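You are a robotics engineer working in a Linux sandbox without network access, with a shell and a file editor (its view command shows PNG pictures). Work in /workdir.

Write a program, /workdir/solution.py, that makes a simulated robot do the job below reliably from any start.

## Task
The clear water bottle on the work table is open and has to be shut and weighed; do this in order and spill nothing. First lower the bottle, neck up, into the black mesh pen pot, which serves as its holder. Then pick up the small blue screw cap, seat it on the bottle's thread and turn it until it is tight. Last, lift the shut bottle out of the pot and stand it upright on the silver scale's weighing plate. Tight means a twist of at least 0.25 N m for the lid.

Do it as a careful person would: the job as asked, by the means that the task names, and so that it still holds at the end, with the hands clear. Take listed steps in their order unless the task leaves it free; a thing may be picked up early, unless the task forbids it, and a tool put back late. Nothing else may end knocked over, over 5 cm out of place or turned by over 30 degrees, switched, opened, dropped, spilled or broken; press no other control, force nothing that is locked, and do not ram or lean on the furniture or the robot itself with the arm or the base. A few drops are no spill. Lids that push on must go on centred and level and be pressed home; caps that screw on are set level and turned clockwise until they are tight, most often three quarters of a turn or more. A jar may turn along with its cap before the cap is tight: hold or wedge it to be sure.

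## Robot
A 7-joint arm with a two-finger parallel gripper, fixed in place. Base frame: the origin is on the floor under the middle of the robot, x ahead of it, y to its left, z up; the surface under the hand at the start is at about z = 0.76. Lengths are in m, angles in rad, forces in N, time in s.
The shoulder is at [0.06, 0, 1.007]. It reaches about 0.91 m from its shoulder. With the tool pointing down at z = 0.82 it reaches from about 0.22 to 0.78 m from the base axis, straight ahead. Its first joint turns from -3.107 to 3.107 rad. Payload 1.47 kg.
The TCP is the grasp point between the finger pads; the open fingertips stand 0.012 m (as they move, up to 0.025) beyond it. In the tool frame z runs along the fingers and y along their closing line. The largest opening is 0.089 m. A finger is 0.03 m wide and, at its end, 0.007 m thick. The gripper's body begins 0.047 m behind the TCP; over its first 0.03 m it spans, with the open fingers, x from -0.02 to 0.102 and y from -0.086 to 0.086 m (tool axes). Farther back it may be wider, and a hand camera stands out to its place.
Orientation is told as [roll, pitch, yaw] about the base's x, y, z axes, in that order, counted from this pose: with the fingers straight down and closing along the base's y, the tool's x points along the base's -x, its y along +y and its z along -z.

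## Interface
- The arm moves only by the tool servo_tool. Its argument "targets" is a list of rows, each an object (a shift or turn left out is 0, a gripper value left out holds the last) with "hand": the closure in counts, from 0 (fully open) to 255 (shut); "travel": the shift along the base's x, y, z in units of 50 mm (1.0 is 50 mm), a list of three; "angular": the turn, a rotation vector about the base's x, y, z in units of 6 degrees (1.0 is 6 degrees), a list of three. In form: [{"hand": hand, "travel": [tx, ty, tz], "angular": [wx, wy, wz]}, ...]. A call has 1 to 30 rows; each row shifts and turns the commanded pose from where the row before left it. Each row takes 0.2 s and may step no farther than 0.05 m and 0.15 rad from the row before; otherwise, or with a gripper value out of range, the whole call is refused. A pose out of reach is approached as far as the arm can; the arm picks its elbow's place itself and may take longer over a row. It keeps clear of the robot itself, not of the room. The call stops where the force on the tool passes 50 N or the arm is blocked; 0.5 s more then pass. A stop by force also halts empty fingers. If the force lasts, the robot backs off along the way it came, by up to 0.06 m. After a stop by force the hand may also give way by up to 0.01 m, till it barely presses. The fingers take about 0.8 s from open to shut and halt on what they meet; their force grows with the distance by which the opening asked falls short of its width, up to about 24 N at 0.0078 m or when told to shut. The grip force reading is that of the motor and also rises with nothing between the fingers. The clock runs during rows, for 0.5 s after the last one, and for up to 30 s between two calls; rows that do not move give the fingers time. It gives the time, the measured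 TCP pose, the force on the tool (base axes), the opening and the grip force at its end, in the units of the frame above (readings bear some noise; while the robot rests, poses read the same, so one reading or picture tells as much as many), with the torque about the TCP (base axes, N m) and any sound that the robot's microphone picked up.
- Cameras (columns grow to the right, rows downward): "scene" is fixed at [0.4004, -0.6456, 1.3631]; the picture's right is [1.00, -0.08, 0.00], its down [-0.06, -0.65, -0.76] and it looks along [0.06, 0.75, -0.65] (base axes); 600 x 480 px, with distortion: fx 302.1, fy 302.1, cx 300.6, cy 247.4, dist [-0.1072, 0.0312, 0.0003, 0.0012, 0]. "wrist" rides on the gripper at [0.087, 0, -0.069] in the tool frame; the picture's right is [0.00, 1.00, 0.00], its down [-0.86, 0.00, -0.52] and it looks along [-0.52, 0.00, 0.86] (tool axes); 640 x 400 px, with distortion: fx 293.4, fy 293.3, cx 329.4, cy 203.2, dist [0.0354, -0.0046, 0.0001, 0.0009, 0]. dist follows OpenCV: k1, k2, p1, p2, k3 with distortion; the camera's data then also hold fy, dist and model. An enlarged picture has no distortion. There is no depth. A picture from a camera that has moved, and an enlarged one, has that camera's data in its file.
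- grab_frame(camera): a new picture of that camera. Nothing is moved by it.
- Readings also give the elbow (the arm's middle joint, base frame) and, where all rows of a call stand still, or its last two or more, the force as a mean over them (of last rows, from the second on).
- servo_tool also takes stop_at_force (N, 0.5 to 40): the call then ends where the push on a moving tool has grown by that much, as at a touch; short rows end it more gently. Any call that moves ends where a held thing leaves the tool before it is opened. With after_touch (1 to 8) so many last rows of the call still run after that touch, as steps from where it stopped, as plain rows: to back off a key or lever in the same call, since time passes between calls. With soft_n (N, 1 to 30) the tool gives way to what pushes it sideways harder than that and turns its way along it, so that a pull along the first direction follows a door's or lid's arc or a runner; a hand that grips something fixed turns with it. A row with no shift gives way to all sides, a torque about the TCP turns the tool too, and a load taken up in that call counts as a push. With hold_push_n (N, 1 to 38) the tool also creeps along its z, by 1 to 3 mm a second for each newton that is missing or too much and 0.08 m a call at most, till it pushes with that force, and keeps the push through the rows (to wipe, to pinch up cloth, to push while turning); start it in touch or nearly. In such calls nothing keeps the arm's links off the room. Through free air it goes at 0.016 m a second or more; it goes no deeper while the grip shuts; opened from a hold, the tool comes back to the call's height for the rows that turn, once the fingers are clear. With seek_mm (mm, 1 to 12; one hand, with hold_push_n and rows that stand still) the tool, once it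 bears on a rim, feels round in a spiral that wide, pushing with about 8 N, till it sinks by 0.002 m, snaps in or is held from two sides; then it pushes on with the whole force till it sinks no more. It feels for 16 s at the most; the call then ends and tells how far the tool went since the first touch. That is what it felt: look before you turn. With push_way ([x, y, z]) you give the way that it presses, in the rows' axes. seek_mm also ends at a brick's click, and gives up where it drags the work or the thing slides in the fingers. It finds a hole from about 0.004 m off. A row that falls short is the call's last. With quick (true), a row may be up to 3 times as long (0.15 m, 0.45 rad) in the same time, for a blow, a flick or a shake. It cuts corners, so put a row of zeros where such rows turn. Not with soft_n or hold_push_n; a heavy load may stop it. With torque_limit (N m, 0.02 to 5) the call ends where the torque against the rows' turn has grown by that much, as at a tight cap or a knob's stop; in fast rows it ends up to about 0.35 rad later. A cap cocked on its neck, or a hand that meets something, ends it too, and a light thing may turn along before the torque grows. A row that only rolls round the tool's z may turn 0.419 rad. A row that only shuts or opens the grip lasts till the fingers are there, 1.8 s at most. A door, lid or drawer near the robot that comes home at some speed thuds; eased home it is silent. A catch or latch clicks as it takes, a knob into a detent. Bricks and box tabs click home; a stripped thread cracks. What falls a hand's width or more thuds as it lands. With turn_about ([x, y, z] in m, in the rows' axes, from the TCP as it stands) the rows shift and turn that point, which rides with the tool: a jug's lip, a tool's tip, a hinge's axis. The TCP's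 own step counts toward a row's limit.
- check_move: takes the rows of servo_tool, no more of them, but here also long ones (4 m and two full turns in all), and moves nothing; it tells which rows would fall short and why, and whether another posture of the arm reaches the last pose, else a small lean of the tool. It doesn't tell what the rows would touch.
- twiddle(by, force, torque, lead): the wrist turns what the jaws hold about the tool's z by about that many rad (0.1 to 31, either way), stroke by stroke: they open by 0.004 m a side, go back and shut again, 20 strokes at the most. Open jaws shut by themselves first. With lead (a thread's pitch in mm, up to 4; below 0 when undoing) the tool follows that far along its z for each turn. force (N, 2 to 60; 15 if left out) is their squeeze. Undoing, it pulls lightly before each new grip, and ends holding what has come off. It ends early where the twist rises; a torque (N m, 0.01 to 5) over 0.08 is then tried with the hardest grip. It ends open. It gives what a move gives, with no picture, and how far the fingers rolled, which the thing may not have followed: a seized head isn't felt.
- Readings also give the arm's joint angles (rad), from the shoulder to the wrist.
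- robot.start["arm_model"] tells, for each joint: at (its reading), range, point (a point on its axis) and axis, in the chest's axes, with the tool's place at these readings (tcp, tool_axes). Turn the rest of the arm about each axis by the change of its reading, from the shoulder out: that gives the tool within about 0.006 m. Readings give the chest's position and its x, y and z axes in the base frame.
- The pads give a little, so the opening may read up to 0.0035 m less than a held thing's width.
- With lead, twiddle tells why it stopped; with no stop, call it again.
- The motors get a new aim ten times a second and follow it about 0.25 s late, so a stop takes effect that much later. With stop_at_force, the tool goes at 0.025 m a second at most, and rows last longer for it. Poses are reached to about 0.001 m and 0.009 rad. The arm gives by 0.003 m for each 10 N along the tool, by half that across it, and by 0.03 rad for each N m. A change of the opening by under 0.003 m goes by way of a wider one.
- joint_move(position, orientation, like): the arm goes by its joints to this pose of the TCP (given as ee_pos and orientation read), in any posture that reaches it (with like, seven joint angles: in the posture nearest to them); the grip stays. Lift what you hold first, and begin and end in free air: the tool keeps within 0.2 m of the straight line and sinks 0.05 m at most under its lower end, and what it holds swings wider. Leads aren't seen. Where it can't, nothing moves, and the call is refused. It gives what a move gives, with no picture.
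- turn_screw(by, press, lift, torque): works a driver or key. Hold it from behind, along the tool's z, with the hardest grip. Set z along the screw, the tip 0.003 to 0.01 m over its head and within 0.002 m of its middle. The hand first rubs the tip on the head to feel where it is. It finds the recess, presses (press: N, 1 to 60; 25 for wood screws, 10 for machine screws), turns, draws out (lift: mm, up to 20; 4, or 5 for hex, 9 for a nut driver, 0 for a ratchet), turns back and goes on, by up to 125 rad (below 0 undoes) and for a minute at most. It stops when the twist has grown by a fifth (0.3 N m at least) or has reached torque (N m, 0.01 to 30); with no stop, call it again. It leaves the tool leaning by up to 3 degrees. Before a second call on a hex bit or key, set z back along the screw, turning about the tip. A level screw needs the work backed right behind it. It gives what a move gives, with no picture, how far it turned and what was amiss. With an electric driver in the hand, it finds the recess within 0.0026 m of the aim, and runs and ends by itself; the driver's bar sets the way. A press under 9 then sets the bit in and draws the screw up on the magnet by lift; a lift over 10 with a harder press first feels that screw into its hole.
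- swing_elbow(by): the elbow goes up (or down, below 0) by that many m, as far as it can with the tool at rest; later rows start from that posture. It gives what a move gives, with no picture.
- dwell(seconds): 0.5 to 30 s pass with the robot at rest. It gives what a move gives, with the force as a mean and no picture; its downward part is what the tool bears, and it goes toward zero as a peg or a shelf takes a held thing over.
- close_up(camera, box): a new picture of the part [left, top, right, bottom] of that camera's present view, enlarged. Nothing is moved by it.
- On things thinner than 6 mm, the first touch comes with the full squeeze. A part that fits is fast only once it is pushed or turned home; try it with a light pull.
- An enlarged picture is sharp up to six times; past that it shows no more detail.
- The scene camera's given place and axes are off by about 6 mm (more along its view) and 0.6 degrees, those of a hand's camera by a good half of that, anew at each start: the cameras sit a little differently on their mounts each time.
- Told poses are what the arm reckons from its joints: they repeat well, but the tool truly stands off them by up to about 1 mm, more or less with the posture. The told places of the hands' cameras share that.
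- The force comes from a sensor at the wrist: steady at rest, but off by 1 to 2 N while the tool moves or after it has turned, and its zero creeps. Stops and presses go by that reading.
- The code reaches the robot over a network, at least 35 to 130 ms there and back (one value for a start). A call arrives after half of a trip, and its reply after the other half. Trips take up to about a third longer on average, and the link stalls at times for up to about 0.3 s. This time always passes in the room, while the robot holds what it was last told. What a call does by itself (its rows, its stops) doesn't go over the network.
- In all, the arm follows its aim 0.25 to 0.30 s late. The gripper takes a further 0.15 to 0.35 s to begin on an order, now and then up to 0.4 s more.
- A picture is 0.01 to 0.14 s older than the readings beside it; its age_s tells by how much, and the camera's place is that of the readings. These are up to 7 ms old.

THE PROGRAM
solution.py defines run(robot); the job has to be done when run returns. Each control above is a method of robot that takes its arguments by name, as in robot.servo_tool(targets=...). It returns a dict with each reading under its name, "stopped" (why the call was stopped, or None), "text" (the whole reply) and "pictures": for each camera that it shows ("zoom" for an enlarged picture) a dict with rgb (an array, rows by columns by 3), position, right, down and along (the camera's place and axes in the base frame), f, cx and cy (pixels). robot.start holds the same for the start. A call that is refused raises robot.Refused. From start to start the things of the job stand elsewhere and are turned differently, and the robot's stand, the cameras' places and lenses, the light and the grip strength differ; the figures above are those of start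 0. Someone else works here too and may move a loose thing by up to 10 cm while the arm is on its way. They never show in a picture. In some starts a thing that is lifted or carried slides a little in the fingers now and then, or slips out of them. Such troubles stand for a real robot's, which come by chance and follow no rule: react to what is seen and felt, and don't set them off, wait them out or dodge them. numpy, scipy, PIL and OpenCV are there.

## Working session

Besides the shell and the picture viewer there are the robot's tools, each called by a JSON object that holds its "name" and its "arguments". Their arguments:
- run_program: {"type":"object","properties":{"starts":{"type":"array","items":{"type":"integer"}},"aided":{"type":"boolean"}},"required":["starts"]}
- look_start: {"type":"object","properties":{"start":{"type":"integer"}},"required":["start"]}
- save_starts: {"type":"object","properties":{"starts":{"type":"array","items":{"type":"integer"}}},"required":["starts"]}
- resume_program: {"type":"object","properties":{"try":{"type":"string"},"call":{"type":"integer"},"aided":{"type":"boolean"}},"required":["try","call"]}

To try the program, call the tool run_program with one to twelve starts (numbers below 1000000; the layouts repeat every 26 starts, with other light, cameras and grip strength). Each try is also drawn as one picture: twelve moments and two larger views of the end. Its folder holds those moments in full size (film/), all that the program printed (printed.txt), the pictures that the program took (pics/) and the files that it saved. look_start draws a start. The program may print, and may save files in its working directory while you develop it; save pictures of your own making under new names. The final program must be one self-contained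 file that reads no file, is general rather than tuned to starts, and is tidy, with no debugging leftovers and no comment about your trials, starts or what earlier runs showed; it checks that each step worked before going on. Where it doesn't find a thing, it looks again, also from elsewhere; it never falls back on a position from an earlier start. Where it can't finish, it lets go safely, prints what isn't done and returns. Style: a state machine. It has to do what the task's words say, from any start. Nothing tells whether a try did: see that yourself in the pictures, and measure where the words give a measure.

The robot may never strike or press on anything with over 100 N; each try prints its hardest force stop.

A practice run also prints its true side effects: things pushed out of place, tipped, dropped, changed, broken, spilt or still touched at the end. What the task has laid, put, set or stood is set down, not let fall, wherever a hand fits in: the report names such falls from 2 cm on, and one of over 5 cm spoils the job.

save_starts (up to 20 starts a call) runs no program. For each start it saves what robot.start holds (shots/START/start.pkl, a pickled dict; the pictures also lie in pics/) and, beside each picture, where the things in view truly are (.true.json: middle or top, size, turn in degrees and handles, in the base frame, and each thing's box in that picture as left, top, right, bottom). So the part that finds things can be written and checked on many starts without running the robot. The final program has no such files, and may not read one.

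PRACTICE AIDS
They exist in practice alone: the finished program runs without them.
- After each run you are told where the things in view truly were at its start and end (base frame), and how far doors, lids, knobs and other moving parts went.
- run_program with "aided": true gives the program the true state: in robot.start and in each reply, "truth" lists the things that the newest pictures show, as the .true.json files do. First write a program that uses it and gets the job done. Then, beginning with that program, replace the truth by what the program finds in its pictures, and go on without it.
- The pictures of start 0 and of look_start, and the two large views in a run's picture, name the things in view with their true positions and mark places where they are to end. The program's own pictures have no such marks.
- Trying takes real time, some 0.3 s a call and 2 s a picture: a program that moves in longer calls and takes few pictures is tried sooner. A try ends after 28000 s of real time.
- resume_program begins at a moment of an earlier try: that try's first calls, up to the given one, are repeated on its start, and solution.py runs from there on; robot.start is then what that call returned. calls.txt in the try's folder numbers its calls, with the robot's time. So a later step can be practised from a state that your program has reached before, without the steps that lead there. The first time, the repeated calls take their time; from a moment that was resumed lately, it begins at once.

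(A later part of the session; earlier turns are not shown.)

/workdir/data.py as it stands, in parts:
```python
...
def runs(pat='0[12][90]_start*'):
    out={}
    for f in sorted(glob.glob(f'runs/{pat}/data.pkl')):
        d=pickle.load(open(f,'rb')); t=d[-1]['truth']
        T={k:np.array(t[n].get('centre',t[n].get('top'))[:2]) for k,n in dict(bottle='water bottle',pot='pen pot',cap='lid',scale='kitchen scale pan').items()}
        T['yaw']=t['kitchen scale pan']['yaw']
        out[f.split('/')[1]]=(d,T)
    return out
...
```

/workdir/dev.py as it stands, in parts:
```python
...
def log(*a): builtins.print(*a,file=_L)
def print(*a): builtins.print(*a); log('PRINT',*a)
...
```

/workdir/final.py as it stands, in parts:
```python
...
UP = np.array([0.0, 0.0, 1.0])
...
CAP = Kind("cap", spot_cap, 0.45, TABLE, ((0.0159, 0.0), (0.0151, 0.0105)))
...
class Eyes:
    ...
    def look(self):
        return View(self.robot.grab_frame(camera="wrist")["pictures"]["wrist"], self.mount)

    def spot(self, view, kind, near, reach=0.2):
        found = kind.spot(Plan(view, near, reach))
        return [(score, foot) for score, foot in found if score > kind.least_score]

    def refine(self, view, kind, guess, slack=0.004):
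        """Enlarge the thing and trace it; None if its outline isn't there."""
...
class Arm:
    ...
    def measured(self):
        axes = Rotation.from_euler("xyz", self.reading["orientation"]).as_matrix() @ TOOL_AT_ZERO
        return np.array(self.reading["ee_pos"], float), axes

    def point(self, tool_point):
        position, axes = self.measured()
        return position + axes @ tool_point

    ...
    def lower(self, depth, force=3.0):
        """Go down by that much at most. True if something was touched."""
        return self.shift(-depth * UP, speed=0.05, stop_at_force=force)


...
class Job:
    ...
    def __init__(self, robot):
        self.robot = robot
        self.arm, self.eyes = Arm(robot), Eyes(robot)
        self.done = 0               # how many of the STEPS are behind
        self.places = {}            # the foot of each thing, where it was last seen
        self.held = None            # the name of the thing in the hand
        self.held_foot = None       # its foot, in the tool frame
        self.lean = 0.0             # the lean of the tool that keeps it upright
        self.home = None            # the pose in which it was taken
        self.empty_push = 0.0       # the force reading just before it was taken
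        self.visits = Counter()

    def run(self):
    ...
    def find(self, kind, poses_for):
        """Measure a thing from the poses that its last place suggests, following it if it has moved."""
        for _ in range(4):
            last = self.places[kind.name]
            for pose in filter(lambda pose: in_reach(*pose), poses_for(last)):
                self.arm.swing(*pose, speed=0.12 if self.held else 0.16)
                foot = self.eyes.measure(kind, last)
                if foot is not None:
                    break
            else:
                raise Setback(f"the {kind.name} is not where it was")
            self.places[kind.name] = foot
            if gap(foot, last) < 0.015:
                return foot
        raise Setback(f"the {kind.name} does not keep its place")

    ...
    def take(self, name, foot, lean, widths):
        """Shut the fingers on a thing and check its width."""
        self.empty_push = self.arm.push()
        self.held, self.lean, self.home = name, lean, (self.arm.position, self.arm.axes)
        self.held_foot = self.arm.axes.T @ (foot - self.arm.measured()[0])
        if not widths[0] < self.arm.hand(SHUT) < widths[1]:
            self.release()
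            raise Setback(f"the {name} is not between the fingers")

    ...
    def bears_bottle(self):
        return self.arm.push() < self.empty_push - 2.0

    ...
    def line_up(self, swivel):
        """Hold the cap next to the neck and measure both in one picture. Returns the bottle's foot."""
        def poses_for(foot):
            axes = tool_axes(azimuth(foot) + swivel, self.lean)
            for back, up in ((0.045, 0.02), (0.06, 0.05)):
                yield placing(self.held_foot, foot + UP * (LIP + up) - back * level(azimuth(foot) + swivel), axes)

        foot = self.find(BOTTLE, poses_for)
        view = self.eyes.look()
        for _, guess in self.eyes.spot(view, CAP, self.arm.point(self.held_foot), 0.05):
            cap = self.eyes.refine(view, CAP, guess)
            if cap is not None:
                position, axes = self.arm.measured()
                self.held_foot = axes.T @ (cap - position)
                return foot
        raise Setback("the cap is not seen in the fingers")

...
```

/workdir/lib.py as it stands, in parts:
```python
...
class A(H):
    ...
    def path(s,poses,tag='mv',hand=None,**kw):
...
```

```bash
cd /workdir && ls runs/022_start78/pics | tail -40; sed 's/ o=\[[^]]*\]//; s/ T=\[[^]]*\]//' runs/022_start78/log.txt | cut -c1-190 | sed -n '60,150p'; cat mont.py
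```

```text
193_wrist.json
193_wrist.png
195_wrist.json
195_wrist.png
198_wrist.json
198_wrist.png
199_zoom.json
199_zoom.png
202_wrist.json
202_wrist.png
203_zoom.json
203_zoom.png
212_wrist.json
212_wrist.png
213_zoom.json
213_zoom.png
214_wrist.json
214_wrist.png
224_wrist.json
224_wrist.png
226_wrist.json
226_wrist.png
228_wrist.json
228_wrist.png
229_zoom.json
229_zoom.png
233_wrist.json
233_wrist.png
234_zoom.json
234_zoom.png
242_wrist.json
242_wrist.png
243_zoom.json
243_zoom.png
244_wrist.json
244_wrist.png
255_wrist.json
255_wrist.png
257_wrist.json
257_wrist.png
      TRUE bottle [0.528, 0.034, 0.881] y-120.0 t0
  35 dwell n0  t=51 p=[0.5279 0.0344 0.9881] F=[-0.2  0.1 -4.1] w=0.0267 g=28.2
  36 servo n10  t=53 p=[0.5276 0.0341 1.0973] F=[ 0.2  0.1 -4. ] w=0.0267 g=28.0
      TRUE bottle [0.528, 0.034, 0.99] y-120.0 t1
STATE into_pot
  37 servo n5  t=55 p=[0.6386 0.0051 1.0967] F=[-0.1  0.6 -3.7] w=0.0267 g=27.9
      TRUE bottle [0.64, 0.004, 0.99] y-124.0 t1
      TRUE bottle [0.64, 0.004, 0.989] y-124.0 t1
    spot pot 0.596@[ 0.632 -0.108] 0.233@[ 0.428 -0.056]
    trace pot guess [ 0.632 -0.108  0.76 ] -> [ 0.6304 -0.1092  0.7616] share 0.60
  40 servo n8  t=58 p=[ 0.6296 -0.1093  1.0963] F=[ 0.1  0.3 -4.2] w=0.0267 g=27.7
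      TRUE bottle [0.63, -0.11, 0.989] y-136.0 t1
  41 servo n13 {'stop_at_force': 3.0} t=60 p=[ 0.6299 -0.1097  1.0659] F=[ 0.2  0.3 -4.2] w=0.0267 g=27.5 stopped in row 5: the force on the tool changed by as much as was asked; the command
      TRUE bottle [0.631, -0.111, 0.958] y-136.0 t1 ; en pot [0.636, -0.112, 0.809] y-59.0 t0
  42 dwell n0  t=61 p=[ 0.63   -0.1096  1.0669] F=[ 0.  -0.1 -4. ] w=0.0267 g=27.7
      TRUE bottle [0.631, -0.111, 0.959] y-136.0 t1
  43 servo n10 {'stop_at_force': 3.0} t=65 p=[ 0.6297 -0.1101  0.9784] F=[ 0.6 -0.2 -2. ] w=0.0267 g=27.7 stopped in row 10: the force on the tool changed by as much as was asked; the comman
      TRUE bottle [0.631, -0.111, 0.871] y-136.0 t1 ; en pot [0.635, -0.112, 0.809] y-59.0 t0
  44 dwell n0  t=66 p=[ 0.6298 -0.1101  0.9784] F=[ 0.4  0.  -2.4] w=0.0267 g=28.3
      TRUE bottle [0.632, -0.111, 0.871] y-136.0 t1
  45 servo n2 {'stop_at_force': 3.0} t=68 p=[ 0.6299 -0.1102  0.9783] F=[ 0.4 -0.1 -1.9] w=0.0267 g=28.2 stopped in row 2: the force on the tool changed by as much as was asked; the commande
  46 dwell n0  t=69 p=[ 0.6299 -0.1102  0.9783] F=[ 0.2 -0.1 -2.3] w=0.0267 g=28.0
  47 servo n2 {'stop_at_force': 3.0} t=70 p=[ 0.6299 -0.1103  0.9783] F=[ 0.6 -0.5 -1.8] w=0.0267 g=28.2 stopped in row 2: the force on the tool changed by as much as was asked; the commande
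      TRUE bottle [0.631, -0.111, 0.871] y-136.0 t1
  48 dwell n0  t=71 p=[ 0.6299 -0.1103  0.9783] F=[ 0.3 -0.3 -2.3] w=0.0267 g=27.7
  49 servo n1  t=72 p=[ 0.6299 -0.1103  0.9784] F=[-0.2  0.2  0. ] w=0.0543 g=0.0
      TRUE bottle [0.634, -0.112, 0.87] y-136.0 t0
  50 servo n5  t=74 p=[ 0.6296 -0.1098  1.0281] F=[-0.4  0.  -0.4] w=0.0543 g=0.1
  51 servo n2  t=76 p=[ 0.6294 -0.11    1.0304] F=[-0.2 -0.3 -0.3] w=0.0885 g=0.1
  52 servo n2  t=77 p=[ 0.6304 -0.1094  1.0925] F=[ 0.  -0.3  0.1] w=0.0885 g=0.1
    spot bottle 0.073@[ 0.636 -0.111] 0.028@[ 0.656 -0.123]
    trace bottle guess [ 0.6364 -0.1112  0.764 ] -> [ 0.6342 -0.1112  0.7643] share 1.00
STATE take_cap
  55 servo n13  t=80 p=[ 0.2575 -0.1045  1.0299] F=[ 0.  -0.3 -0.2] w=0.0885 g=0.0
    spot cap 0.760@[ 0.256 -0.098] 0.015@[0.132 0.042]
    trace cap guess [ 0.256 -0.098  0.76 ] -> [ 0.2558 -0.0994  0.7594] share 0.93
  58 servo n2  t=82 p=[ 0.2553 -0.1001  1.0302] F=[-0.1  0.1 -0.1] w=0.0543 g=0.1
  59 servo n7  t=84 p=[ 0.255  -0.0997  0.8358] F=[ 0.1  0.1 -0.3] w=0.0543 g=0.0
    spot cap 0.781@[ 0.256 -0.099] 0.149@[0.242 0.035]
    trace cap guess [ 0.2558 -0.0994  0.7594] -> [ 0.2561 -0.0991  0.7598] share 1.00
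  62 servo n2  t=86 p=[ 0.2559 -0.0991  0.8058] F=[-0.3 -0.5 -0.2] w=0.0543 g=0.2
  63 servo n3 {'stop_at_force': 4.0} t=87 p=[ 0.2555 -0.0996  0.7861] F=[0.4 0.  0. ] w=0.0543 g=0.0
  64 dwell n0  t=88 p=[ 0.2556 -0.0996  0.7862] F=[0.2 0.2 0.2] w=0.0543 g=0.0
  65 servo n1  t=90 p=[ 0.2556 -0.0996  0.7862] F=[0.1 0.  0.2] w=0.0315 g=27.5
      TRUE lid [0.255, -0.1, 0.767] y-90.0 t0
  66 servo n4  t=92 p=[ 0.256  -0.0993  0.8161] F=[-0.4 -0.2 -0.4] w=0.0315 g=27.6
      TRUE lid [0.256, -0.099, 0.797] y-90.0 t0
  67 servo n12  t=95 p=[ 0.2562 -0.0998  1.0498] F=[ 0.2 -0.3 -0.2] w=0.0315 g=27.8
      TRUE lid [0.256, -0.1, 1.03] y-90.0 t0
STATE seat_cap
  68 servo n16  t=98 p=[ 0.6107 -0.1507  1.0238] F=[ 0.1 -0.2 -0.3] w=0.0315 g=27.8
      TRUE lid [0.611, -0.151, 1.004] y-5.0 t0
      TRUE lid [0.61, -0.151, 1.004] y-5.0 t0
    spot bottle 0.066@[ 0.634 -0.109] 0.032@[ 0.616 -0.115]
    trace bottle guess [ 0.6342 -0.1092  0.7643] -> [ 0.6342 -0.1104  0.7641] share 1.00
    spot cap 0.363@[ 0.616 -0.142] 0.020@[ 0.65  -0.102]
PRINT seat_cap: the cap is not seen in the fingers
STATE recover
  72 servo n2  t=100 p=[ 0.6107 -0.1506  1.0358] F=[-0.1  0.   0. ] w=0.0315 g=28.2
      TRUE lid [0.61, -0.151, 1.016] y-5.0 t0
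  73 servo n16  t=104 p=[ 0.2555 -0.0993  1.0362] F=[ 0.1 -0.5 -0.3] w=0.0315 g=28.3
      TRUE lid [0.255, -0.099, 1.017] y-90.0 t0
  74 servo n26 {'stop_at_force': 3.0} t=115 p=[ 0.2562 -0.0993  0.786 ] F=[ 0.2 -0.3 -0.1] w=0.0315 g=28.0 stopped in row 26: the force on the tool changed by as much as was asked; the comma
      TRUE lid [0.256, -0.099, 0.767] y-90.0 t0
  75 servo n1  t=116 p=[ 0.2562 -0.0993  0.786 ] F=[ 0.1  0.  -0.2] w=0.0537 g=0.1
      TRUE lid [0.256, -0.099, 0.766] y-90.0 t0
  76 servo n5  t=118 p=[ 0.2555 -0.0992  0.8357] F=[ 0.2  0.  -0.3] w=0.0537 g=0.1
  77 servo n10  t=120 p=[ 0.2559 -0.0999  1.0299] F=[ 0.4 -0.2  0.1] w=0.0885 g=0.1
  78 servo n3  t=122 p=[ 0.2565 -0.0992  1.0799] F=[-0.1 -0.2 -0.4] w=0.0885 g=0.1
STATE survey
  79 joint n0  t=123 p=[ 0.404  -0.1627  1.2805] F=[ 0.2  0.2 -0.8] w=0.0888 g=0.0
    spot cap 0.739@[ 0.256 -0.098] 0.055@[0.798 0.31 ]
  81 servo n5  t=125 p=[ 0.4386 -0.0345  1.28  ] F=[ 0.   0.2 -0.7] w=0.0885 g=0.1
    spot cap 0.560@[ 0.258 -0.098] 0.050@[0.742 0.314]
STATE take_cap
  83 servo n11  t=129 p=[ 0.2556 -0.0983  1.03  ] F=[0.1 0.  0. ] w=0.0885 g=0.1
    spot cap 0.757@[ 0.256 -0.098] 0.017@[0.096 0.064]
    trace cap guess [ 0.256 -0.098  0.76 ] -> [ 0.256  -0.0984  0.7591] share 0.95
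  86 servo n2  t=130 p=[ 0.2558 -0.0982  1.0302] F=[ 0.  -0.1  0.1] w=0.0537 g=0.1
  87 servo n7  t=132 p=[ 0.2553 -0.0981  0.8364] F=[-0.1 -0.3  0.2] w=0.0537 g=0.0
    spot cap 0.785@[ 0.256 -0.098] 0.147@[0.242 0.038]
    trace cap guess [ 0.256  -0.0984  0.7591] -> [ 0.2564 -0.0986  0.7599] share 0.98
  90 servo n2  t=134 p=[ 0.2559 -0.0985  0.8064] F=[-0.1  0.  -0.4] w=0.0537 g=0.0
  91 servo n3 {'stop_at_force': 4.0} t=135 p=[ 0.2565 -0.0987  0.7862] F=[-0.1 -0.1  0.2] w=0.0537 g=0.0
  92 dwell n0  t=136 p=[ 0.2565 -0.0986  0.7862] F=[-0.2 -0.1  0. ] w=0.0537 g=0.0
  93 servo n1  t=139 p=[ 0.2565 -0.0987  0.7862] F=[0.  0.  0.1] w=0.0315 g=28.2
      TRUE lid [0.256, -0.098, 0.767] y-90.0 t0
  94 servo n4  t=140 p=[ 0.2562 -0.0987  0.8167] F=[0. 0. 0.] w=0.0315 g=28.1
      TRUE lid [0.256, -0.098, 0.797] y-90.0 t0
  95 servo n12  t=143 p=[ 0.256  -0.099   1.0497] F=[0.1 0.  0.1] w=0.0315 g=27.5
      TRUE lid [0.256, -0.099, 1.03] y-90.0 t0
import sys, cv2, numpy as np
def mont(files, out, cols=3, w=None, labels=None):
    ims=[cv2.imread(f) if isinstance(f,str) else f for f in files]
    if w: ims=[cv2.resize(i,(w,int(i.shape[0]*w/i.shape[1])),interpolation=cv2.INTER_AREA if w<i.shape[1] else cv2.INTER_CUBIC) for i in ims]
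    H=max(i.shape[0] for i in ims); W=max(i.shape[1] for i in ims)
    rows=(len(ims)+cols-1)//cols
    M=np.zeros((rows*H,cols*W,3),np.uint8)
    for k,i in enumerate(ims):
        r,c=divmod(k,cols); M[r*H:r*H+i.shape[0],c*W:c*W+i.shape[1]]=i
        lab=labels[k] if labels else (files[k][-40:] if isinstance(files[k],str) else str(k))
        cv2.putText(M,str(lab),(c*W+4,r*H+14),0,0.45,(0,255,255),1)
    cv2.imwrite(out,M)
if __name__=='__main__':
    mont(sys.argv[4:],sys.argv[1],int(sys.argv[2]),int(sys.argv[3]) or None)
```

```bash
cd /workdir && ls runs/022_start78/pics | head -50 | tr '\n' ' '; python mont.py v/a.png 2 640 runs/022_start78/pics/069_wrist.png runs/022_start78/pics/070_zoom.png runs/022_start78/pics/071_wrist.png runs/022_start78/pics/038_wrist.png  runs/022_start78/pics/039_zoom.png runs/022_start78/pics/061_zoom.png
```

```text
000_scene.json 000_scene.png 000_wrist.json 000_wrist.png 003_wrist.json 003_wrist.png 005_wrist.json 005_wrist.png 008_wrist.json 008_wrist.png 010_wrist.json 010_wrist.png 013_wrist.json 013_wrist.png 014_zoom.json 014_zoom.png 016_wrist.json 016_wrist.png 017_zoom.json 017_zoom.png 020_wrist.json 020_wrist.png 021_zoom.json 021_zoom.png 024_wrist.json 024_wrist.png 025_zoom.json 025_zoom.png 027_wrist.json 027_wrist.png 028_zoom.json 028_zoom.png 030_wrist.json 030_wrist.png 031_zoom.json 031_zoom.png 034_wrist.json 034_wrist.png 035_zoom.json 035_zoom.png 046_wrist.json 046_wrist.png 047_zoom.json 047_zoom.png 065_wrist.json 065_wrist.png 066_zoom.json 066_zoom.png 068_wrist.json 068_wrist.png [ WARN:0@0.009] global loadsave.cpp:275 findDecoder imread_('runs/022_start78/pics/069_wrist.png'): can't open/read file: check file path/integrity
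[ WARN:0@0.009] global loadsave.cpp:275 findDecoder imread_('runs/022_start78/pics/070_zoom.png'): can't open/read file: check file path/integrity
[ WARN:0@0.009] global loadsave.cpp:275 findDecoder imread_('runs/022_start78/pics/071_wrist.png'): can't open/read file: check file path/integrity
[ WARN:0@0.009] global loadsave.cpp:275 findDecoder imread_('runs/022_start78/pics/038_wrist.png'): can't open/read file: check file path/integrity
[ WARN:0@0.009] global loadsave.cpp:275 findDecoder imread_('runs/022_start78/pics/039_zoom.png'): can't open/read file: check file path/integrity
[ WARN:0@0.009] global loadsave.cpp:275 findDecoder imread_('runs/022_start78/pics/061_zoom.png'): can't open/read file: check file path/integrity
Traceback (most recent call last):
  File "/workdir/mont.py", line 14, in <module>
    mont(sys.argv[4:],sys.argv[1],int(sys.argv[2]),int(sys.argv[3]) or None)
    ~~~~^^^^^^^^^^^^^^^^^^^^^^^^^^^^^^^^^^^^^^^^^^^^^^^^^^^^^^^^^^^^^^^^^^^^
  File "/workdir/mont.py", line 4, in mont
    if w: ims=[cv2.resize(i,(w,int(i.shape[0]*w/i.shape[1])),interpolation=cv2.INTER_AREA if w<i.shape[1] else cv2.INTER_CUBIC) for i in ims]
                                   ^^^^^^^
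AttributeError: 'NoneType' object has no attribute 'shape'
```

View /workdir/v/a.png

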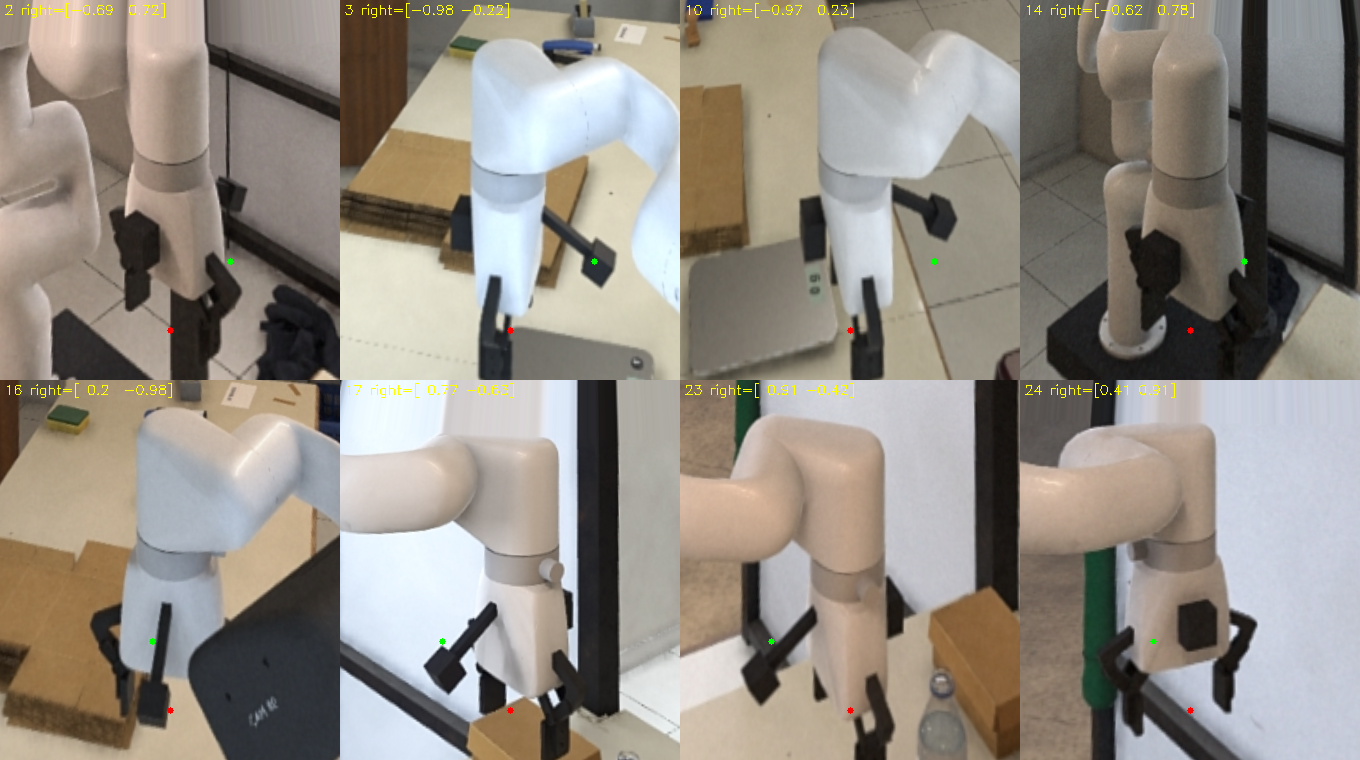

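```bash
cd /workdir && ls runs/022_start78/pics | grep png | tr '\n' ' '; P=runs/022_start78/pics; python mont.py v/a2.png 2 640 $P/046_wrist.png $P/047_zoom.png $P/065_wrist.png $P/066_zoom.png $P/068_wrist.png $P/069_zoom.png $P/073_wrist.png $P/074_zoom.png 2>&1 | tail -1
```

```text
000_scene.png 000_wrist.png 003_wrist.png 005_wrist.png 008_wrist.png 010_wrist.png 013_wrist.png 014_zoom.png 016_wrist.png 017_zoom.png 020_wrist.png 021_zoom.png 024_wrist.png 025_zoom.png 027_wrist.png 028_zoom.png 030_wrist.png 031_zoom.png 034_wrist.png 035_zoom.png 046_wrist.png 047_zoom.png 065_wrist.png 066_zoom.png 068_wrist.png 069_zoom.png 073_wrist.png 074_zoom.png 084_wrist.png 085_zoom.png 086_wrist.png 098_wrist.png 100_wrist.png 103_wrist.png 104_zoom.png 107_wrist.png 108_zoom.png 118_wrist.png 119_zoom.png 120_wrist.png 130_wrist.png 133_wrist.png 135_wrist.png 136_zoom.png 139_wrist.png 140_zoom.png 150_wrist.png 151_zoom.png 152_wrist.png 162_wrist.png 164_wrist.png 167_wrist.png 168_zoom.png 171_wrist.png 172_zoom.png 181_wrist.png 182_zoom.png 183_wrist.png 193_wrist.png 195_wrist.png 198_wrist.png 199_zoom.png 202_wrist.png 203_zoom.png 212_wrist.png 213_zoom.png 214_wrist.png 224_wrist.png 226_wrist.png 228_wrist.png 229_zoom.png 233_wrist.png 234_zoom.png 242_wrist.png 243_zoom.png 244_wrist.png 255_wrist.png 257_wrist.png 
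```

```bash
cd /workdir && P=runs/022_start78/pics; python mont.py v/a2.png 2 640 $P/046_wrist.png $P/047_zoom.png $P/084_wrist.png $P/085_zoom.png $P/073_wrist.png $P/074_zoom.png 2>&1 | tail -1
```

```text
(no output)
```

View /workdir/v/a2.png

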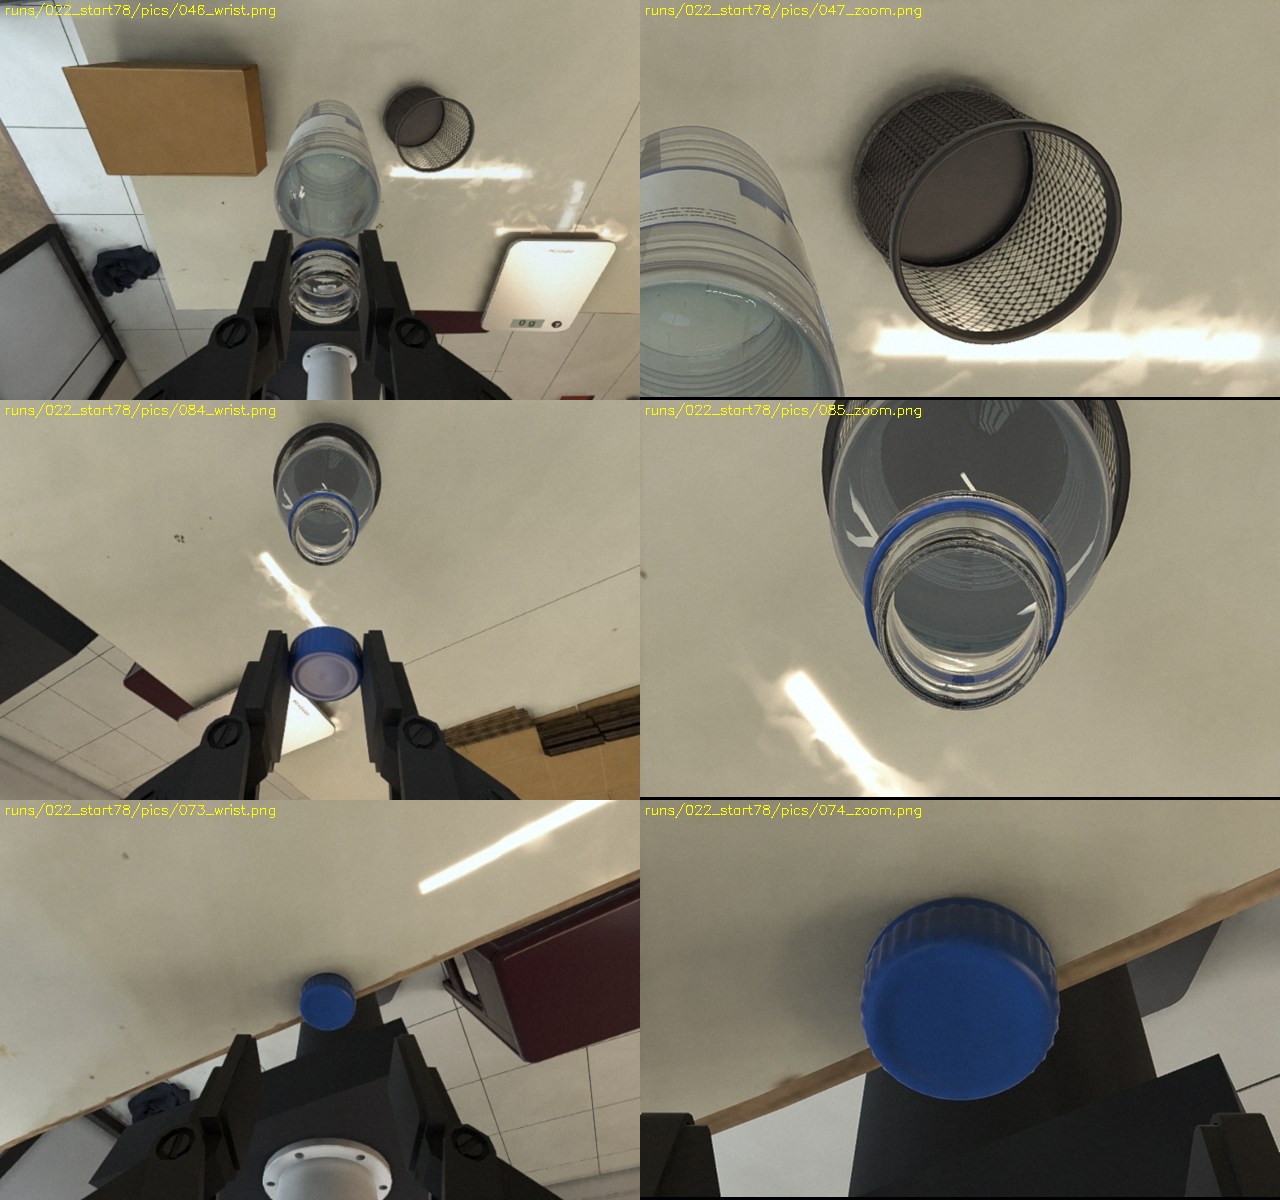

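```bash
cd /workdir && cut -c1-230 runs/022_start78/log.txt | sed -n '1,4p;44,72p'; cat data.py; cat t8.py
```

```text
      TRUE bottle [0.528, 0.033, 0.866] y-120.0 t0 ; en pot [0.628, -0.111, 0.809] y-57.0 t0 ; le pan [0.343, -0.38, 0.778] y-90.0 tNone
STATE survey
    spot pot 0.597@[ 0.626 -0.112] 0.266@[ 0.804 -0.862]
    spot cap 0.770@[ 0.258 -0.1  ] 0.377@[0.548 0.024]
    spot bottle 0.094@[0.532 0.036] 0.028@[ 0.628 -0.06 ]
    trace bottle guess [0.5323 0.0355 0.7584] -> [0.5301 0.0358 0.7575] share 1.00
    mount [ 1.5545  2.2182 -1.2217  0.5014  0.0097  0.4713]
STATE take_bottle
  24 servo n2  t=40 p=[0.53   0.0352 1.0868] o=[ 0.004 -0.002 -3.067] F=[ 0.5 -0.7 -0.6] T=[ 0.08  0.08 -0.01] w=0.0888 g=0.1
    spot bottle 0.077@[0.53  0.036] 0.026@[ 0.626 -0.068]
    trace bottle guess [0.5303 0.0355 0.7584] -> [0.5286 0.0341 0.7599] share 1.00
  27 servo n2  t=42 p=[0.5277 0.0329 1.0339] o=[-0.004  0.035 -3.067] F=[ 0.3 -0.9 -0.6] T=[0.12 0.05 0.  ] w=0.0888 g=0.0
    spot bottle 0.102@[0.531 0.034] 0.029@[ 0.623 -0.056]
    trace bottle guess [0.5306 0.0341 0.7599] -> [0.5286 0.0344 0.7601] share 0.97
  30 servo n2  t=44 p=[0.5276 0.034  1.0091] o=[-0.004  0.035 -3.067] F=[ 0.4 -1.  -0.8] T=[0.14 0.06 0.  ] w=0.054 g=0.1
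  31 servo n4 {'stop_at_force': 4.0} t=46 p=[0.5278 0.0342 0.9733] o=[-0.003  0.033 -3.067] F=[0.2 0.1 0.3] T=[-0.02  0.04  0.  ] w=0.054 g=0.1
  32 dwell n0  t=47 p=[0.5279 0.0342 0.9737] o=[-0.004  0.035 -3.066] F=[0.2 0.1 0.2] T=[-0.03  0.04  0.  ] w=0.054 g=0.1
  33 servo n1  t=48 p=[0.5279 0.0341 0.9737] o=[-0.004  0.035 -3.066] F=[ 0.3 -0.1  0.1] T=[-0.04  0.04  0.  ] w=0.0267 g=28.3
      TRUE bottle [0.528, 0.033, 0.867] y-120.0 t0
  34 servo n3  t=50 p=[0.5278 0.0343 0.9883] o=[-0.004  0.035 -3.066] F=[-0.1  0.  -4.1] T=[ 0.01 -0.02 -0.01] w=0.0267 g=28.4
      TRUE bottle [0.528, 0.034, 0.881] y-120.0 t0
  35 dwell n0  t=51 p=[0.5279 0.0344 0.9881] o=[-0.004  0.035 -3.066] F=[-0.2  0.1 -4.1] T=[-0.01 -0.03  0.  ] w=0.0267 g=28.2
  36 servo n10  t=53 p=[0.5276 0.0341 1.0973] o=[-0.004  0.033 -3.067] F=[ 0.2  0.1 -4. ] T=[-0.03  0.03 -0.01] w=0.0267 g=28.0
      TRUE bottle [0.528, 0.034, 0.99] y-120.0 t1
STATE into_pot
  37 servo n5  t=55 p=[0.6386 0.0051 1.0967] o=[ 0.002  0.037 -3.137] F=[-0.1  0.6 -3.7] T=[-0.09 -0.02 -0.01] w=0.0267 g=27.9
      TRUE bottle [0.64, 0.004, 0.99] y-124.0 t1
      TRUE bottle [0.64, 0.004, 0.989] y-124.0 t1
    spot pot 0.596@[ 0.632 -0.108] 0.233@[ 0.428 -0.056]
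    trace pot guess [ 0.632 -0.108  0.76 ] -> [ 0.6304 -0.1092  0.7616] share 0.60
  40 servo n8  t=58 p=[ 0.6296 -0.1093  1.0963] o=[0.    0.033 2.951] F=[ 0.1  0.3 -4.2] T=[-0.03  0.01 -0.01] w=0.0267 g=27.7
      TRUE bottle [0.63, -0.11, 0.989] y-136.0 t1
  41 servo n13 {'stop_at_force': 3.0} t=60 p=[ 0.6299 -0.1097  1.0659] o=[0.    0.031 2.951] F=[ 0.2  0.3 -4.2] T=[-0.04  0.04  0.  ] w=0.0267 g=27.5 stopped in row 5: the force on the tool changed by as much as was asked; the com
import pickle,glob,json,numpy as np
def runs(pat='0[12][90]_start*'):
    out={}
    for f in sorted(glob.glob(f'runs/{pat}/data.pkl')):
        d=pickle.load(open(f,'rb')); t=d[-1]['truth']
        T={k:np.array(t[n].get('centre',t[n].get('top'))[:2]) for k,n in dict(bottle='water bottle',pot='pen pot',cap='lid',scale='kitchen scale pan').items()}
        T['yaw']=t['kitchen scale pan']['yaw']
        out[f.split('/')[1]]=(d,T)
    return out
def shots():
    out={}
    for s in range(40):
        th={}
        for ss in (s%26,s%26+26,s):
            if ss>39: continue
            for c in ('scene','wrist'):
                for t in json.load(open(f'shots/{ss}/pics/000_{c}.true.json'))['things']: th[t['name']]=t
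        T={k:np.array(th[n].get('centre',th[n].get('top'))[:2]) for k,n in dict(bottle='water bottle',pot='pen pot',scale='kitchen scale pan').items()}
        T['yaw']=y=th['kitchen scale pan']['yaw']; y=np.radians(y)
        T['cap']=T['scale']+np.array([[np.cos(y),-np.sin(y)],[np.sin(y),np.cos(y)]])@[-.28,-.088]
        out[s]=(pickle.load(open(f'shots/{s}/start.pkl','rb'))['pictures'],T)
    return out
from data import *
from final import *
np.set_printoptions(precision=1,suppress=True,linewidth=170)
R=runs(); M=pickle.load(open('mounts.pkl','rb'))
for n,(d,T) in R.items():
    S=[];sh=[]
    for e in d:
        if e['tag']=='ring':
            g=BOTTLE.spot(Plan(View(e['pic']),at_height(T['bottle'],TABLE),.2)); z=View(e['zoom'])
            f,s=trace(z,BOTTLE,g[0][1],.004); S.append((z,middle_of(BOTTLE,f))); sh.append(f'{g[0][0]:.3f}/{g[1][0]:.3f}:{s:.2f}')
    E=Eyes(None); E.calibrate(S); out=[]
    for e in d[-6:]:
        k=dict(ring=BOTTLE,cap=CAP,pot=POT).get(e['tag'])
        if k:
            t=at_height(T[k.name],TABLE); g=k.spot(Plan(View(e['pic'],E.mount),t,.2)); f,s=trace(View(e['zoom'],E.mount),k,g[0][1],.004); out.append(f'{k.name[0]}{(f-t)*1000}{s:.2f}')
    print(n[-2:],*sh,*out)
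```

```bash
cd /workdir && python - <<'E'
import json
for t in json.load(open('shots/0/pics/000_scene.true.json'))['things']:
    if t['name'] in ('water bottle','pen pot','lid','kitchen scale pan'): print(t)
E
python t8.py | cut -c1-220; python - <<'E'
import sys; sys.path.insert(0,'/workdir')
from data import *
R=runs()
d,T=list(R.values())[0]
for e in d: print(e['tag'], [k for k in e], np.round(e['pic']['position'],3) if 'pic' in e else '')
print(T)
E
```

```text
{'name': 'water bottle', 'centre': [0.528, 0.033, 0.866], 'size': [0.064, 0.064, 0.213], 'yaw': -120.0, 'tilt': 0, 'foot_top_z': [0.76, 0.973], 'box': [315, 184, 340, 256]}
{'name': 'pen pot', 'centre': [0.628, -0.111, 0.809], 'size': [0.08, 0.08, 0.098], 'yaw': -57.0, 'tilt': 0, 'foot_top_z': [0.76, 0.858], 'box': [355, 245, 393, 293]}
{'name': 'kitchen scale pan', 'top': [0.343, -0.38, 0.778], 'size': [0.146, 0.14], 'yaw': -90.0}
64 0.065/0.030:1.00 0.091/0.024:1.00 0.096/0.034:1.00 0.099/0.026:1.00 b[-0.8 -1.2 -0.9]1.00 b[-0.7 -1.4  0.5]1.00 p[-1.2 -1.  -1.2]0.80 c[-1.1 -0.2 -1.4]0.92 c[-0.9 -1.4 -0.9]1.00
65 0.074/0.017:1.00 0.079/0.018:1.00 0.112/0.036:0.74 0.120/0.038:0.86 b[-0.3 -1.1  1.6]0.91 b[ 0.3 -1.9  1. ]0.92 p[ 0.3 -1.   1.6]0.82 c[ 0.4 -1.9  0.5]0.93 c[-0.3 -0.8  1. ]1.00
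52 0.082/0.026:1.00 0.101/0.026:1.00 0.105/0.025:1.00 0.106/0.038:0.73 b[ 0.4 -0.2 -0.1]1.00 b[0.1 0.1 0.1]0.78 p[ 0.8 -0.5  0.9]0.85 c[-0.5 -0.  -0.7]0.97 c[-0.2 -0.6  0. ]0.97
53 0.068/0.018:1.00 0.096/0.022:1.00 0.093/0.034:1.00 0.102/0.027:0.81 b[-1.2 -0.6  0.1]1.00 b[-1.4 -0.3  0.8]0.81 p[-0.1  0.1  0.1]0.80 c[-0.3 -1.7 -1.4]0.93 c[-0.5 -0.7 -0.7]0.97
54 0.058/0.021:1.00 0.065/0.023:1.00 0.078/0.021:1.00 0.079/0.018:1.00 b[-0.4  0.7 -0.3]1.00 b[-0.2  0.7 -0. ]1.00 p[-0.   1.2 -0.1]0.70 c[-0.1  0.9 -1.9]0.93 c[-0.3  0.7 -1.3]0.95
55 0.067/0.020:1.00 0.081/0.020:1.00 0.079/0.020:1.00 0.087/0.028:0.97 b[-0.5  0.6  0.4]1.00 b[-0.5  0.9  1.4]1.00 p[0.5 0.  0.8]0.80 c[ 0.2  0.4 -1.1]0.92 c[-0.   0.7 -0.1]0.93
56 0.072/0.025:1.00 0.088/0.022:1.00 0.088/0.019:1.00 0.096/0.031:0.89 b[ 0.7 -0.   0.2]1.00 b[0.6 0.3 0.6]0.95 p[ 1.3 -0.4  0.3]0.88 c[ 0.5 -0.3 -1.5]0.90 c[ 0.7  0.  -0.6]0.98
57 0.080/0.019:1.00 0.075/0.015:1.00 0.087/0.029:1.00 0.084/0.029:1.00 b[ 0.4 -1.7 -0.2]1.00 b[ 0.1 -1.7  0.2]1.00 p[ 0.3 -1.3 -0.4]1.00 c[-1.1 -2.1 -0.7]0.88 c[-0.1 -1.7 -1. ]0.92
58 0.085/0.025:1.00 0.099/0.036:1.00 0.096/0.026:1.00 0.096/0.033:0.92 b[-1.4 -0.8  0.1]1.00 b[-1.6 -0.7  0.5]0.92 p[-1.1  0.2  0.9]0.70 c[-2.  -0.7 -0.9]0.95 c[-1.6 -0.8 -0.9]0.93
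59 0.066/0.023:1.00 0.084/0.028:1.00 0.088/0.030:1.00 0.093/0.030:0.89 b[-0.6 -0.7  0.1]1.00 b[-0.9 -0.7  0.6]0.89 p[-0.5 -0.1  0.2]0.72 c[-1.3 -0.4 -0.9]0.92 c[-0.4 -1.1 -0.7]1.00
60 0.064/0.021:1.00 0.086/0.025:1.00 0.088/0.025:1.00 0.089/0.034:1.00 b[-0.7 -0.8  0.7]1.00 b[-0.5 -0.1  1.7]1.00 p[ 0.8 -0.8  1.1]0.73 c[-0.7 -0.2 -0.9]0.88 c[-0.1 -0.2 -0.5]0.97
61 0.061/0.015:1.00 0.061/0.025:1.00 0.075/0.025:1.00 0.082/0.024:1.00 b[-1.1  0.3 -0. ]1.00 b[-1.6  0.3  1.3]1.00 p[-1.6  0.6 -1.8]0.62 c[-0.9 -0.4 -2.3]0.88 c[-1.3  0.6 -1.1]0.97
62 0.062/0.024:1.00 0.089/0.029:0.97 0.086/0.019:1.00 0.095/0.032:0.78 b[ 1.2 -0.6  0.6]1.00 b[1.2 0.1 0.9]0.78 p[ 1.3 -0.3  1.2]0.82 c[ 0.6 -0.6 -0.9]0.92 c[ 1.1  0.3 -0.5]0.95
scene ['tag', 'pic', 'truth'] [ 0.09  -0.634  1.618]
over ['tag', 'tool', 'q', 'pic', 'truth'] [0.478 0.045 1.388]
over ['tag', 'tool', 'q', 'pic', 'truth'] [ 0.432 -0.2    1.388]
over ['tag', 'tool', 'q', 'pic', 'truth'] [ 0.255 -0.375  1.388]
ring ['tag', 'tool', 'q', 'pic', 'truth', 'zoom'] [ 0.559 -0.046  1.243]
ring ['tag', 'tool', 'q', 'pic', 'truth', 'zoom'] [ 0.558 -0.046  1.144]
ring ['tag', 'tool', 'q', 'pic', 'truth', 'zoom'] [ 0.47  -0.125  1.143]
ring ['tag', 'tool', 'q', 'pic', 'truth', 'zoom'] [0.486 0.048 1.144]
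pot ['tag', 'tool', 'q', 'pic', 'truth', 'zoom'] [ 0.578 -0.337  1.146]
scale ['tag', 'tool', 'q', 'pic', 'truth'] [ 0.327 -0.38   1.177]
cap ['tag', 'tool', 'q', 'pic', 'truth', 'zoom'] [ 0.314 -0.143  1.114]
cap ['tag', 'tool', 'q', 'pic', 'truth', 'zoom'] [ 0.315 -0.143  0.924]
{'bottle': array([ 0.472, -0.037]), 'pot': array([ 0.505, -0.288]), 'cap': array([ 0.239, -0.1  ]), 'scale': array([ 0.327, -0.38 ]), 'yaw': -90.0}
```

```bash
cd /workdir && python - <<'E'
s=open('final.py').read()
s=s.replace('''        for _ in range(4):
            touched = self.arm.lower(self.arm.point(self.held_foot)[2] - z + 0.008)
            if not touched or self.held == CAP.name or not self.bears_bottle():
                break
        return self.arm.point(self.held_foot)[2] - z
''','''        height = self.arm.point(self.held_foot)[2] - z
        for _ in range(5):
            touched = self.arm.lower(height + 0.008)
            before, height = height, self.arm.point(self.held_foot)[2] - z
            if not touched or height < 0.003 or before - height < 0.001:
                break
        return height
''')
s=s.replace('''        view = self.eyes.look()
        for _, guess in self.eyes.spot(view, CAP, self.arm.point(self.held_foot), 0.05):
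            cap = self.eyes.refine(view, CAP, guess)
            if cap is not None:
                position, axes = self.arm.measured()
                self.held_foot = axes.T @ (cap - position)
                return foot
''','''        view = self.eyes.look()
        for slid in (0, 0.004, 0.008):
            cap = self.eyes.refine(view, CAP, self.arm.point(self.held_foot) - slid * UP)
            if cap is not None:
                position, axes = self.arm.measured()
                self.held_foot = axes.T @ (cap - position)
                return foot
''')
s=s.replace('''        self.held_foot = self.arm.axes.T @ (foot - self.arm.measured()[0])
''','''        position, axes = self.arm.measured()
        self.held_foot = axes.T @ (foot - position)
''')
s=s.replace('''        self.visits = Counter()
''','''        self.cap_place = None       # the cap's lower edge, as it was set on the thread
        self.turned = 0.0           # how far it has been turned since
        self.visits = Counter()
''')
open('final.py','w').write(s)
E
cat final.py dev.py > solution.py
cat > lg.sh <<'E'
#!/bin/bash
# lg.sh run-prefix from-pattern
f=$(ls -d runs/$1* | head -1)/log.txt
sed -n "/${2:-.}/,\$p" $f | sed 's/ o=\[[^]]*\]//; s/; the command.*//; s/: the force on the tool changed by as much as was asked//' | cut -c1-${3:-200}
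E
chmod +x lg.sh
```

```text
(no output)
```

{"name": "run_program", "arguments": {"starts": [78], "aided": true}}

```text
start 78: the program ran to its end; ended at 298 s after 192 calls; force stops 0; side effects: none; picture: runs/023_start78/film.png
truly, at the start (base frame, m): water bottle middle [0.528, 0.033, 0.866], turned -120.0 degrees; pen pot middle [0.628, -0.111, 0.809], turned -57.0 degrees; kitchen scale pan top [0.343, -0.38, 0.778], turned -90.0 degrees
truly, at the end (base frame, m): water bottle middle [0.633, -0.105, 0.87], turned 56.0 degrees; pen pot middle [0.633, -0.109, 0.809], turned -67.0 degrees; kitchen scale pan top [0.343, -0.38, 0.778], turned -90.0 degrees; lid middle [0.633, -0.105, 0.974], turned -76.0 degrees; kraft box right lid flap middle [0.634, 0.087, 0.827], turned to 77.0 degrees (shut 90.0, open 0.0); kraft box right lip tab middle [0.588, 0.092, 0.821], turned to 90.0 degrees (shut 90.0, open 0.0); kraft box right side wall middle [0.635, 0.094, 0.801], turned to 90.0 degrees (shut 90.0, open 0.0); kraft box right back flap middle [0.675, 0.096, 0.802], turned to 94.0 degrees (shut 90.0, open 0.0); kraft box lid middle [0.634, 0.18, 0.843], turned to 90.6 degrees (shut 90.0, open 0.0); kraft box lid lip middle [0.572, 0.18, 0.824], turned to 79.0 degrees (shut 90.0, open 0.0); kraft box front wall middle [0.578, 0.18, 0.801], turned to 90.5 degrees (shut 90.0, open 0.0); kraft box back wall middle [0.692, 0.18, 0.802], turned to 90.1 degrees (shut 90.0, open 0.0)
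truly, parts that move: kraft box right lid flap turns from 90 (shut) to 0 (open) degrees: 77 at the start, 77 to 77 on the way, 77 at the end; kraft box lid turns from 90 (shut) to 0 (open) degrees: 90.6 at the start, 90.6 to 90.6 on the way, 90.6 at the end; kraft box lid lip turns from 90 (shut) to 0 (open) degrees: 79 at the start, 79 to 79 on the way, 79 at the end; kraft box right side wall turns from 90 (shut) to 0 (open) degrees: 90 at the start, 90 to 90 on the way, 90 at the end; kraft box front wall turns from 90 (shut) to 0 (open) degrees: 90.5 at the start, 90.5 to 90.5 on the way, 90.5 at the end; kraft box left lid flap turns from 90 (shut) to 0 (open) degrees: 77 at the start, 77 to 77 on the way, 77 at the end; kraft box right lip tab turns from 90 (shut) to 0 (open) degrees: 90 at the start, 90 to 90 on the way, 90 at the end; kraft box right front flap turns from 90 (shut) to 0 (open) degrees: 90 at the start, 90 to 90 on the way, 90 at the end
tighten: stopped in row 28: the held thing left the tool; the commanded pose is now the measured one
tighten: stopped in row 28: the held thing left the tool; the commanded pose is now the measured one
tighten: stopped in row 28: the held thing left the tool; the commanded pose is now the measured one
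Not done: the cap is not tight; the bottle is not on the scale.
```

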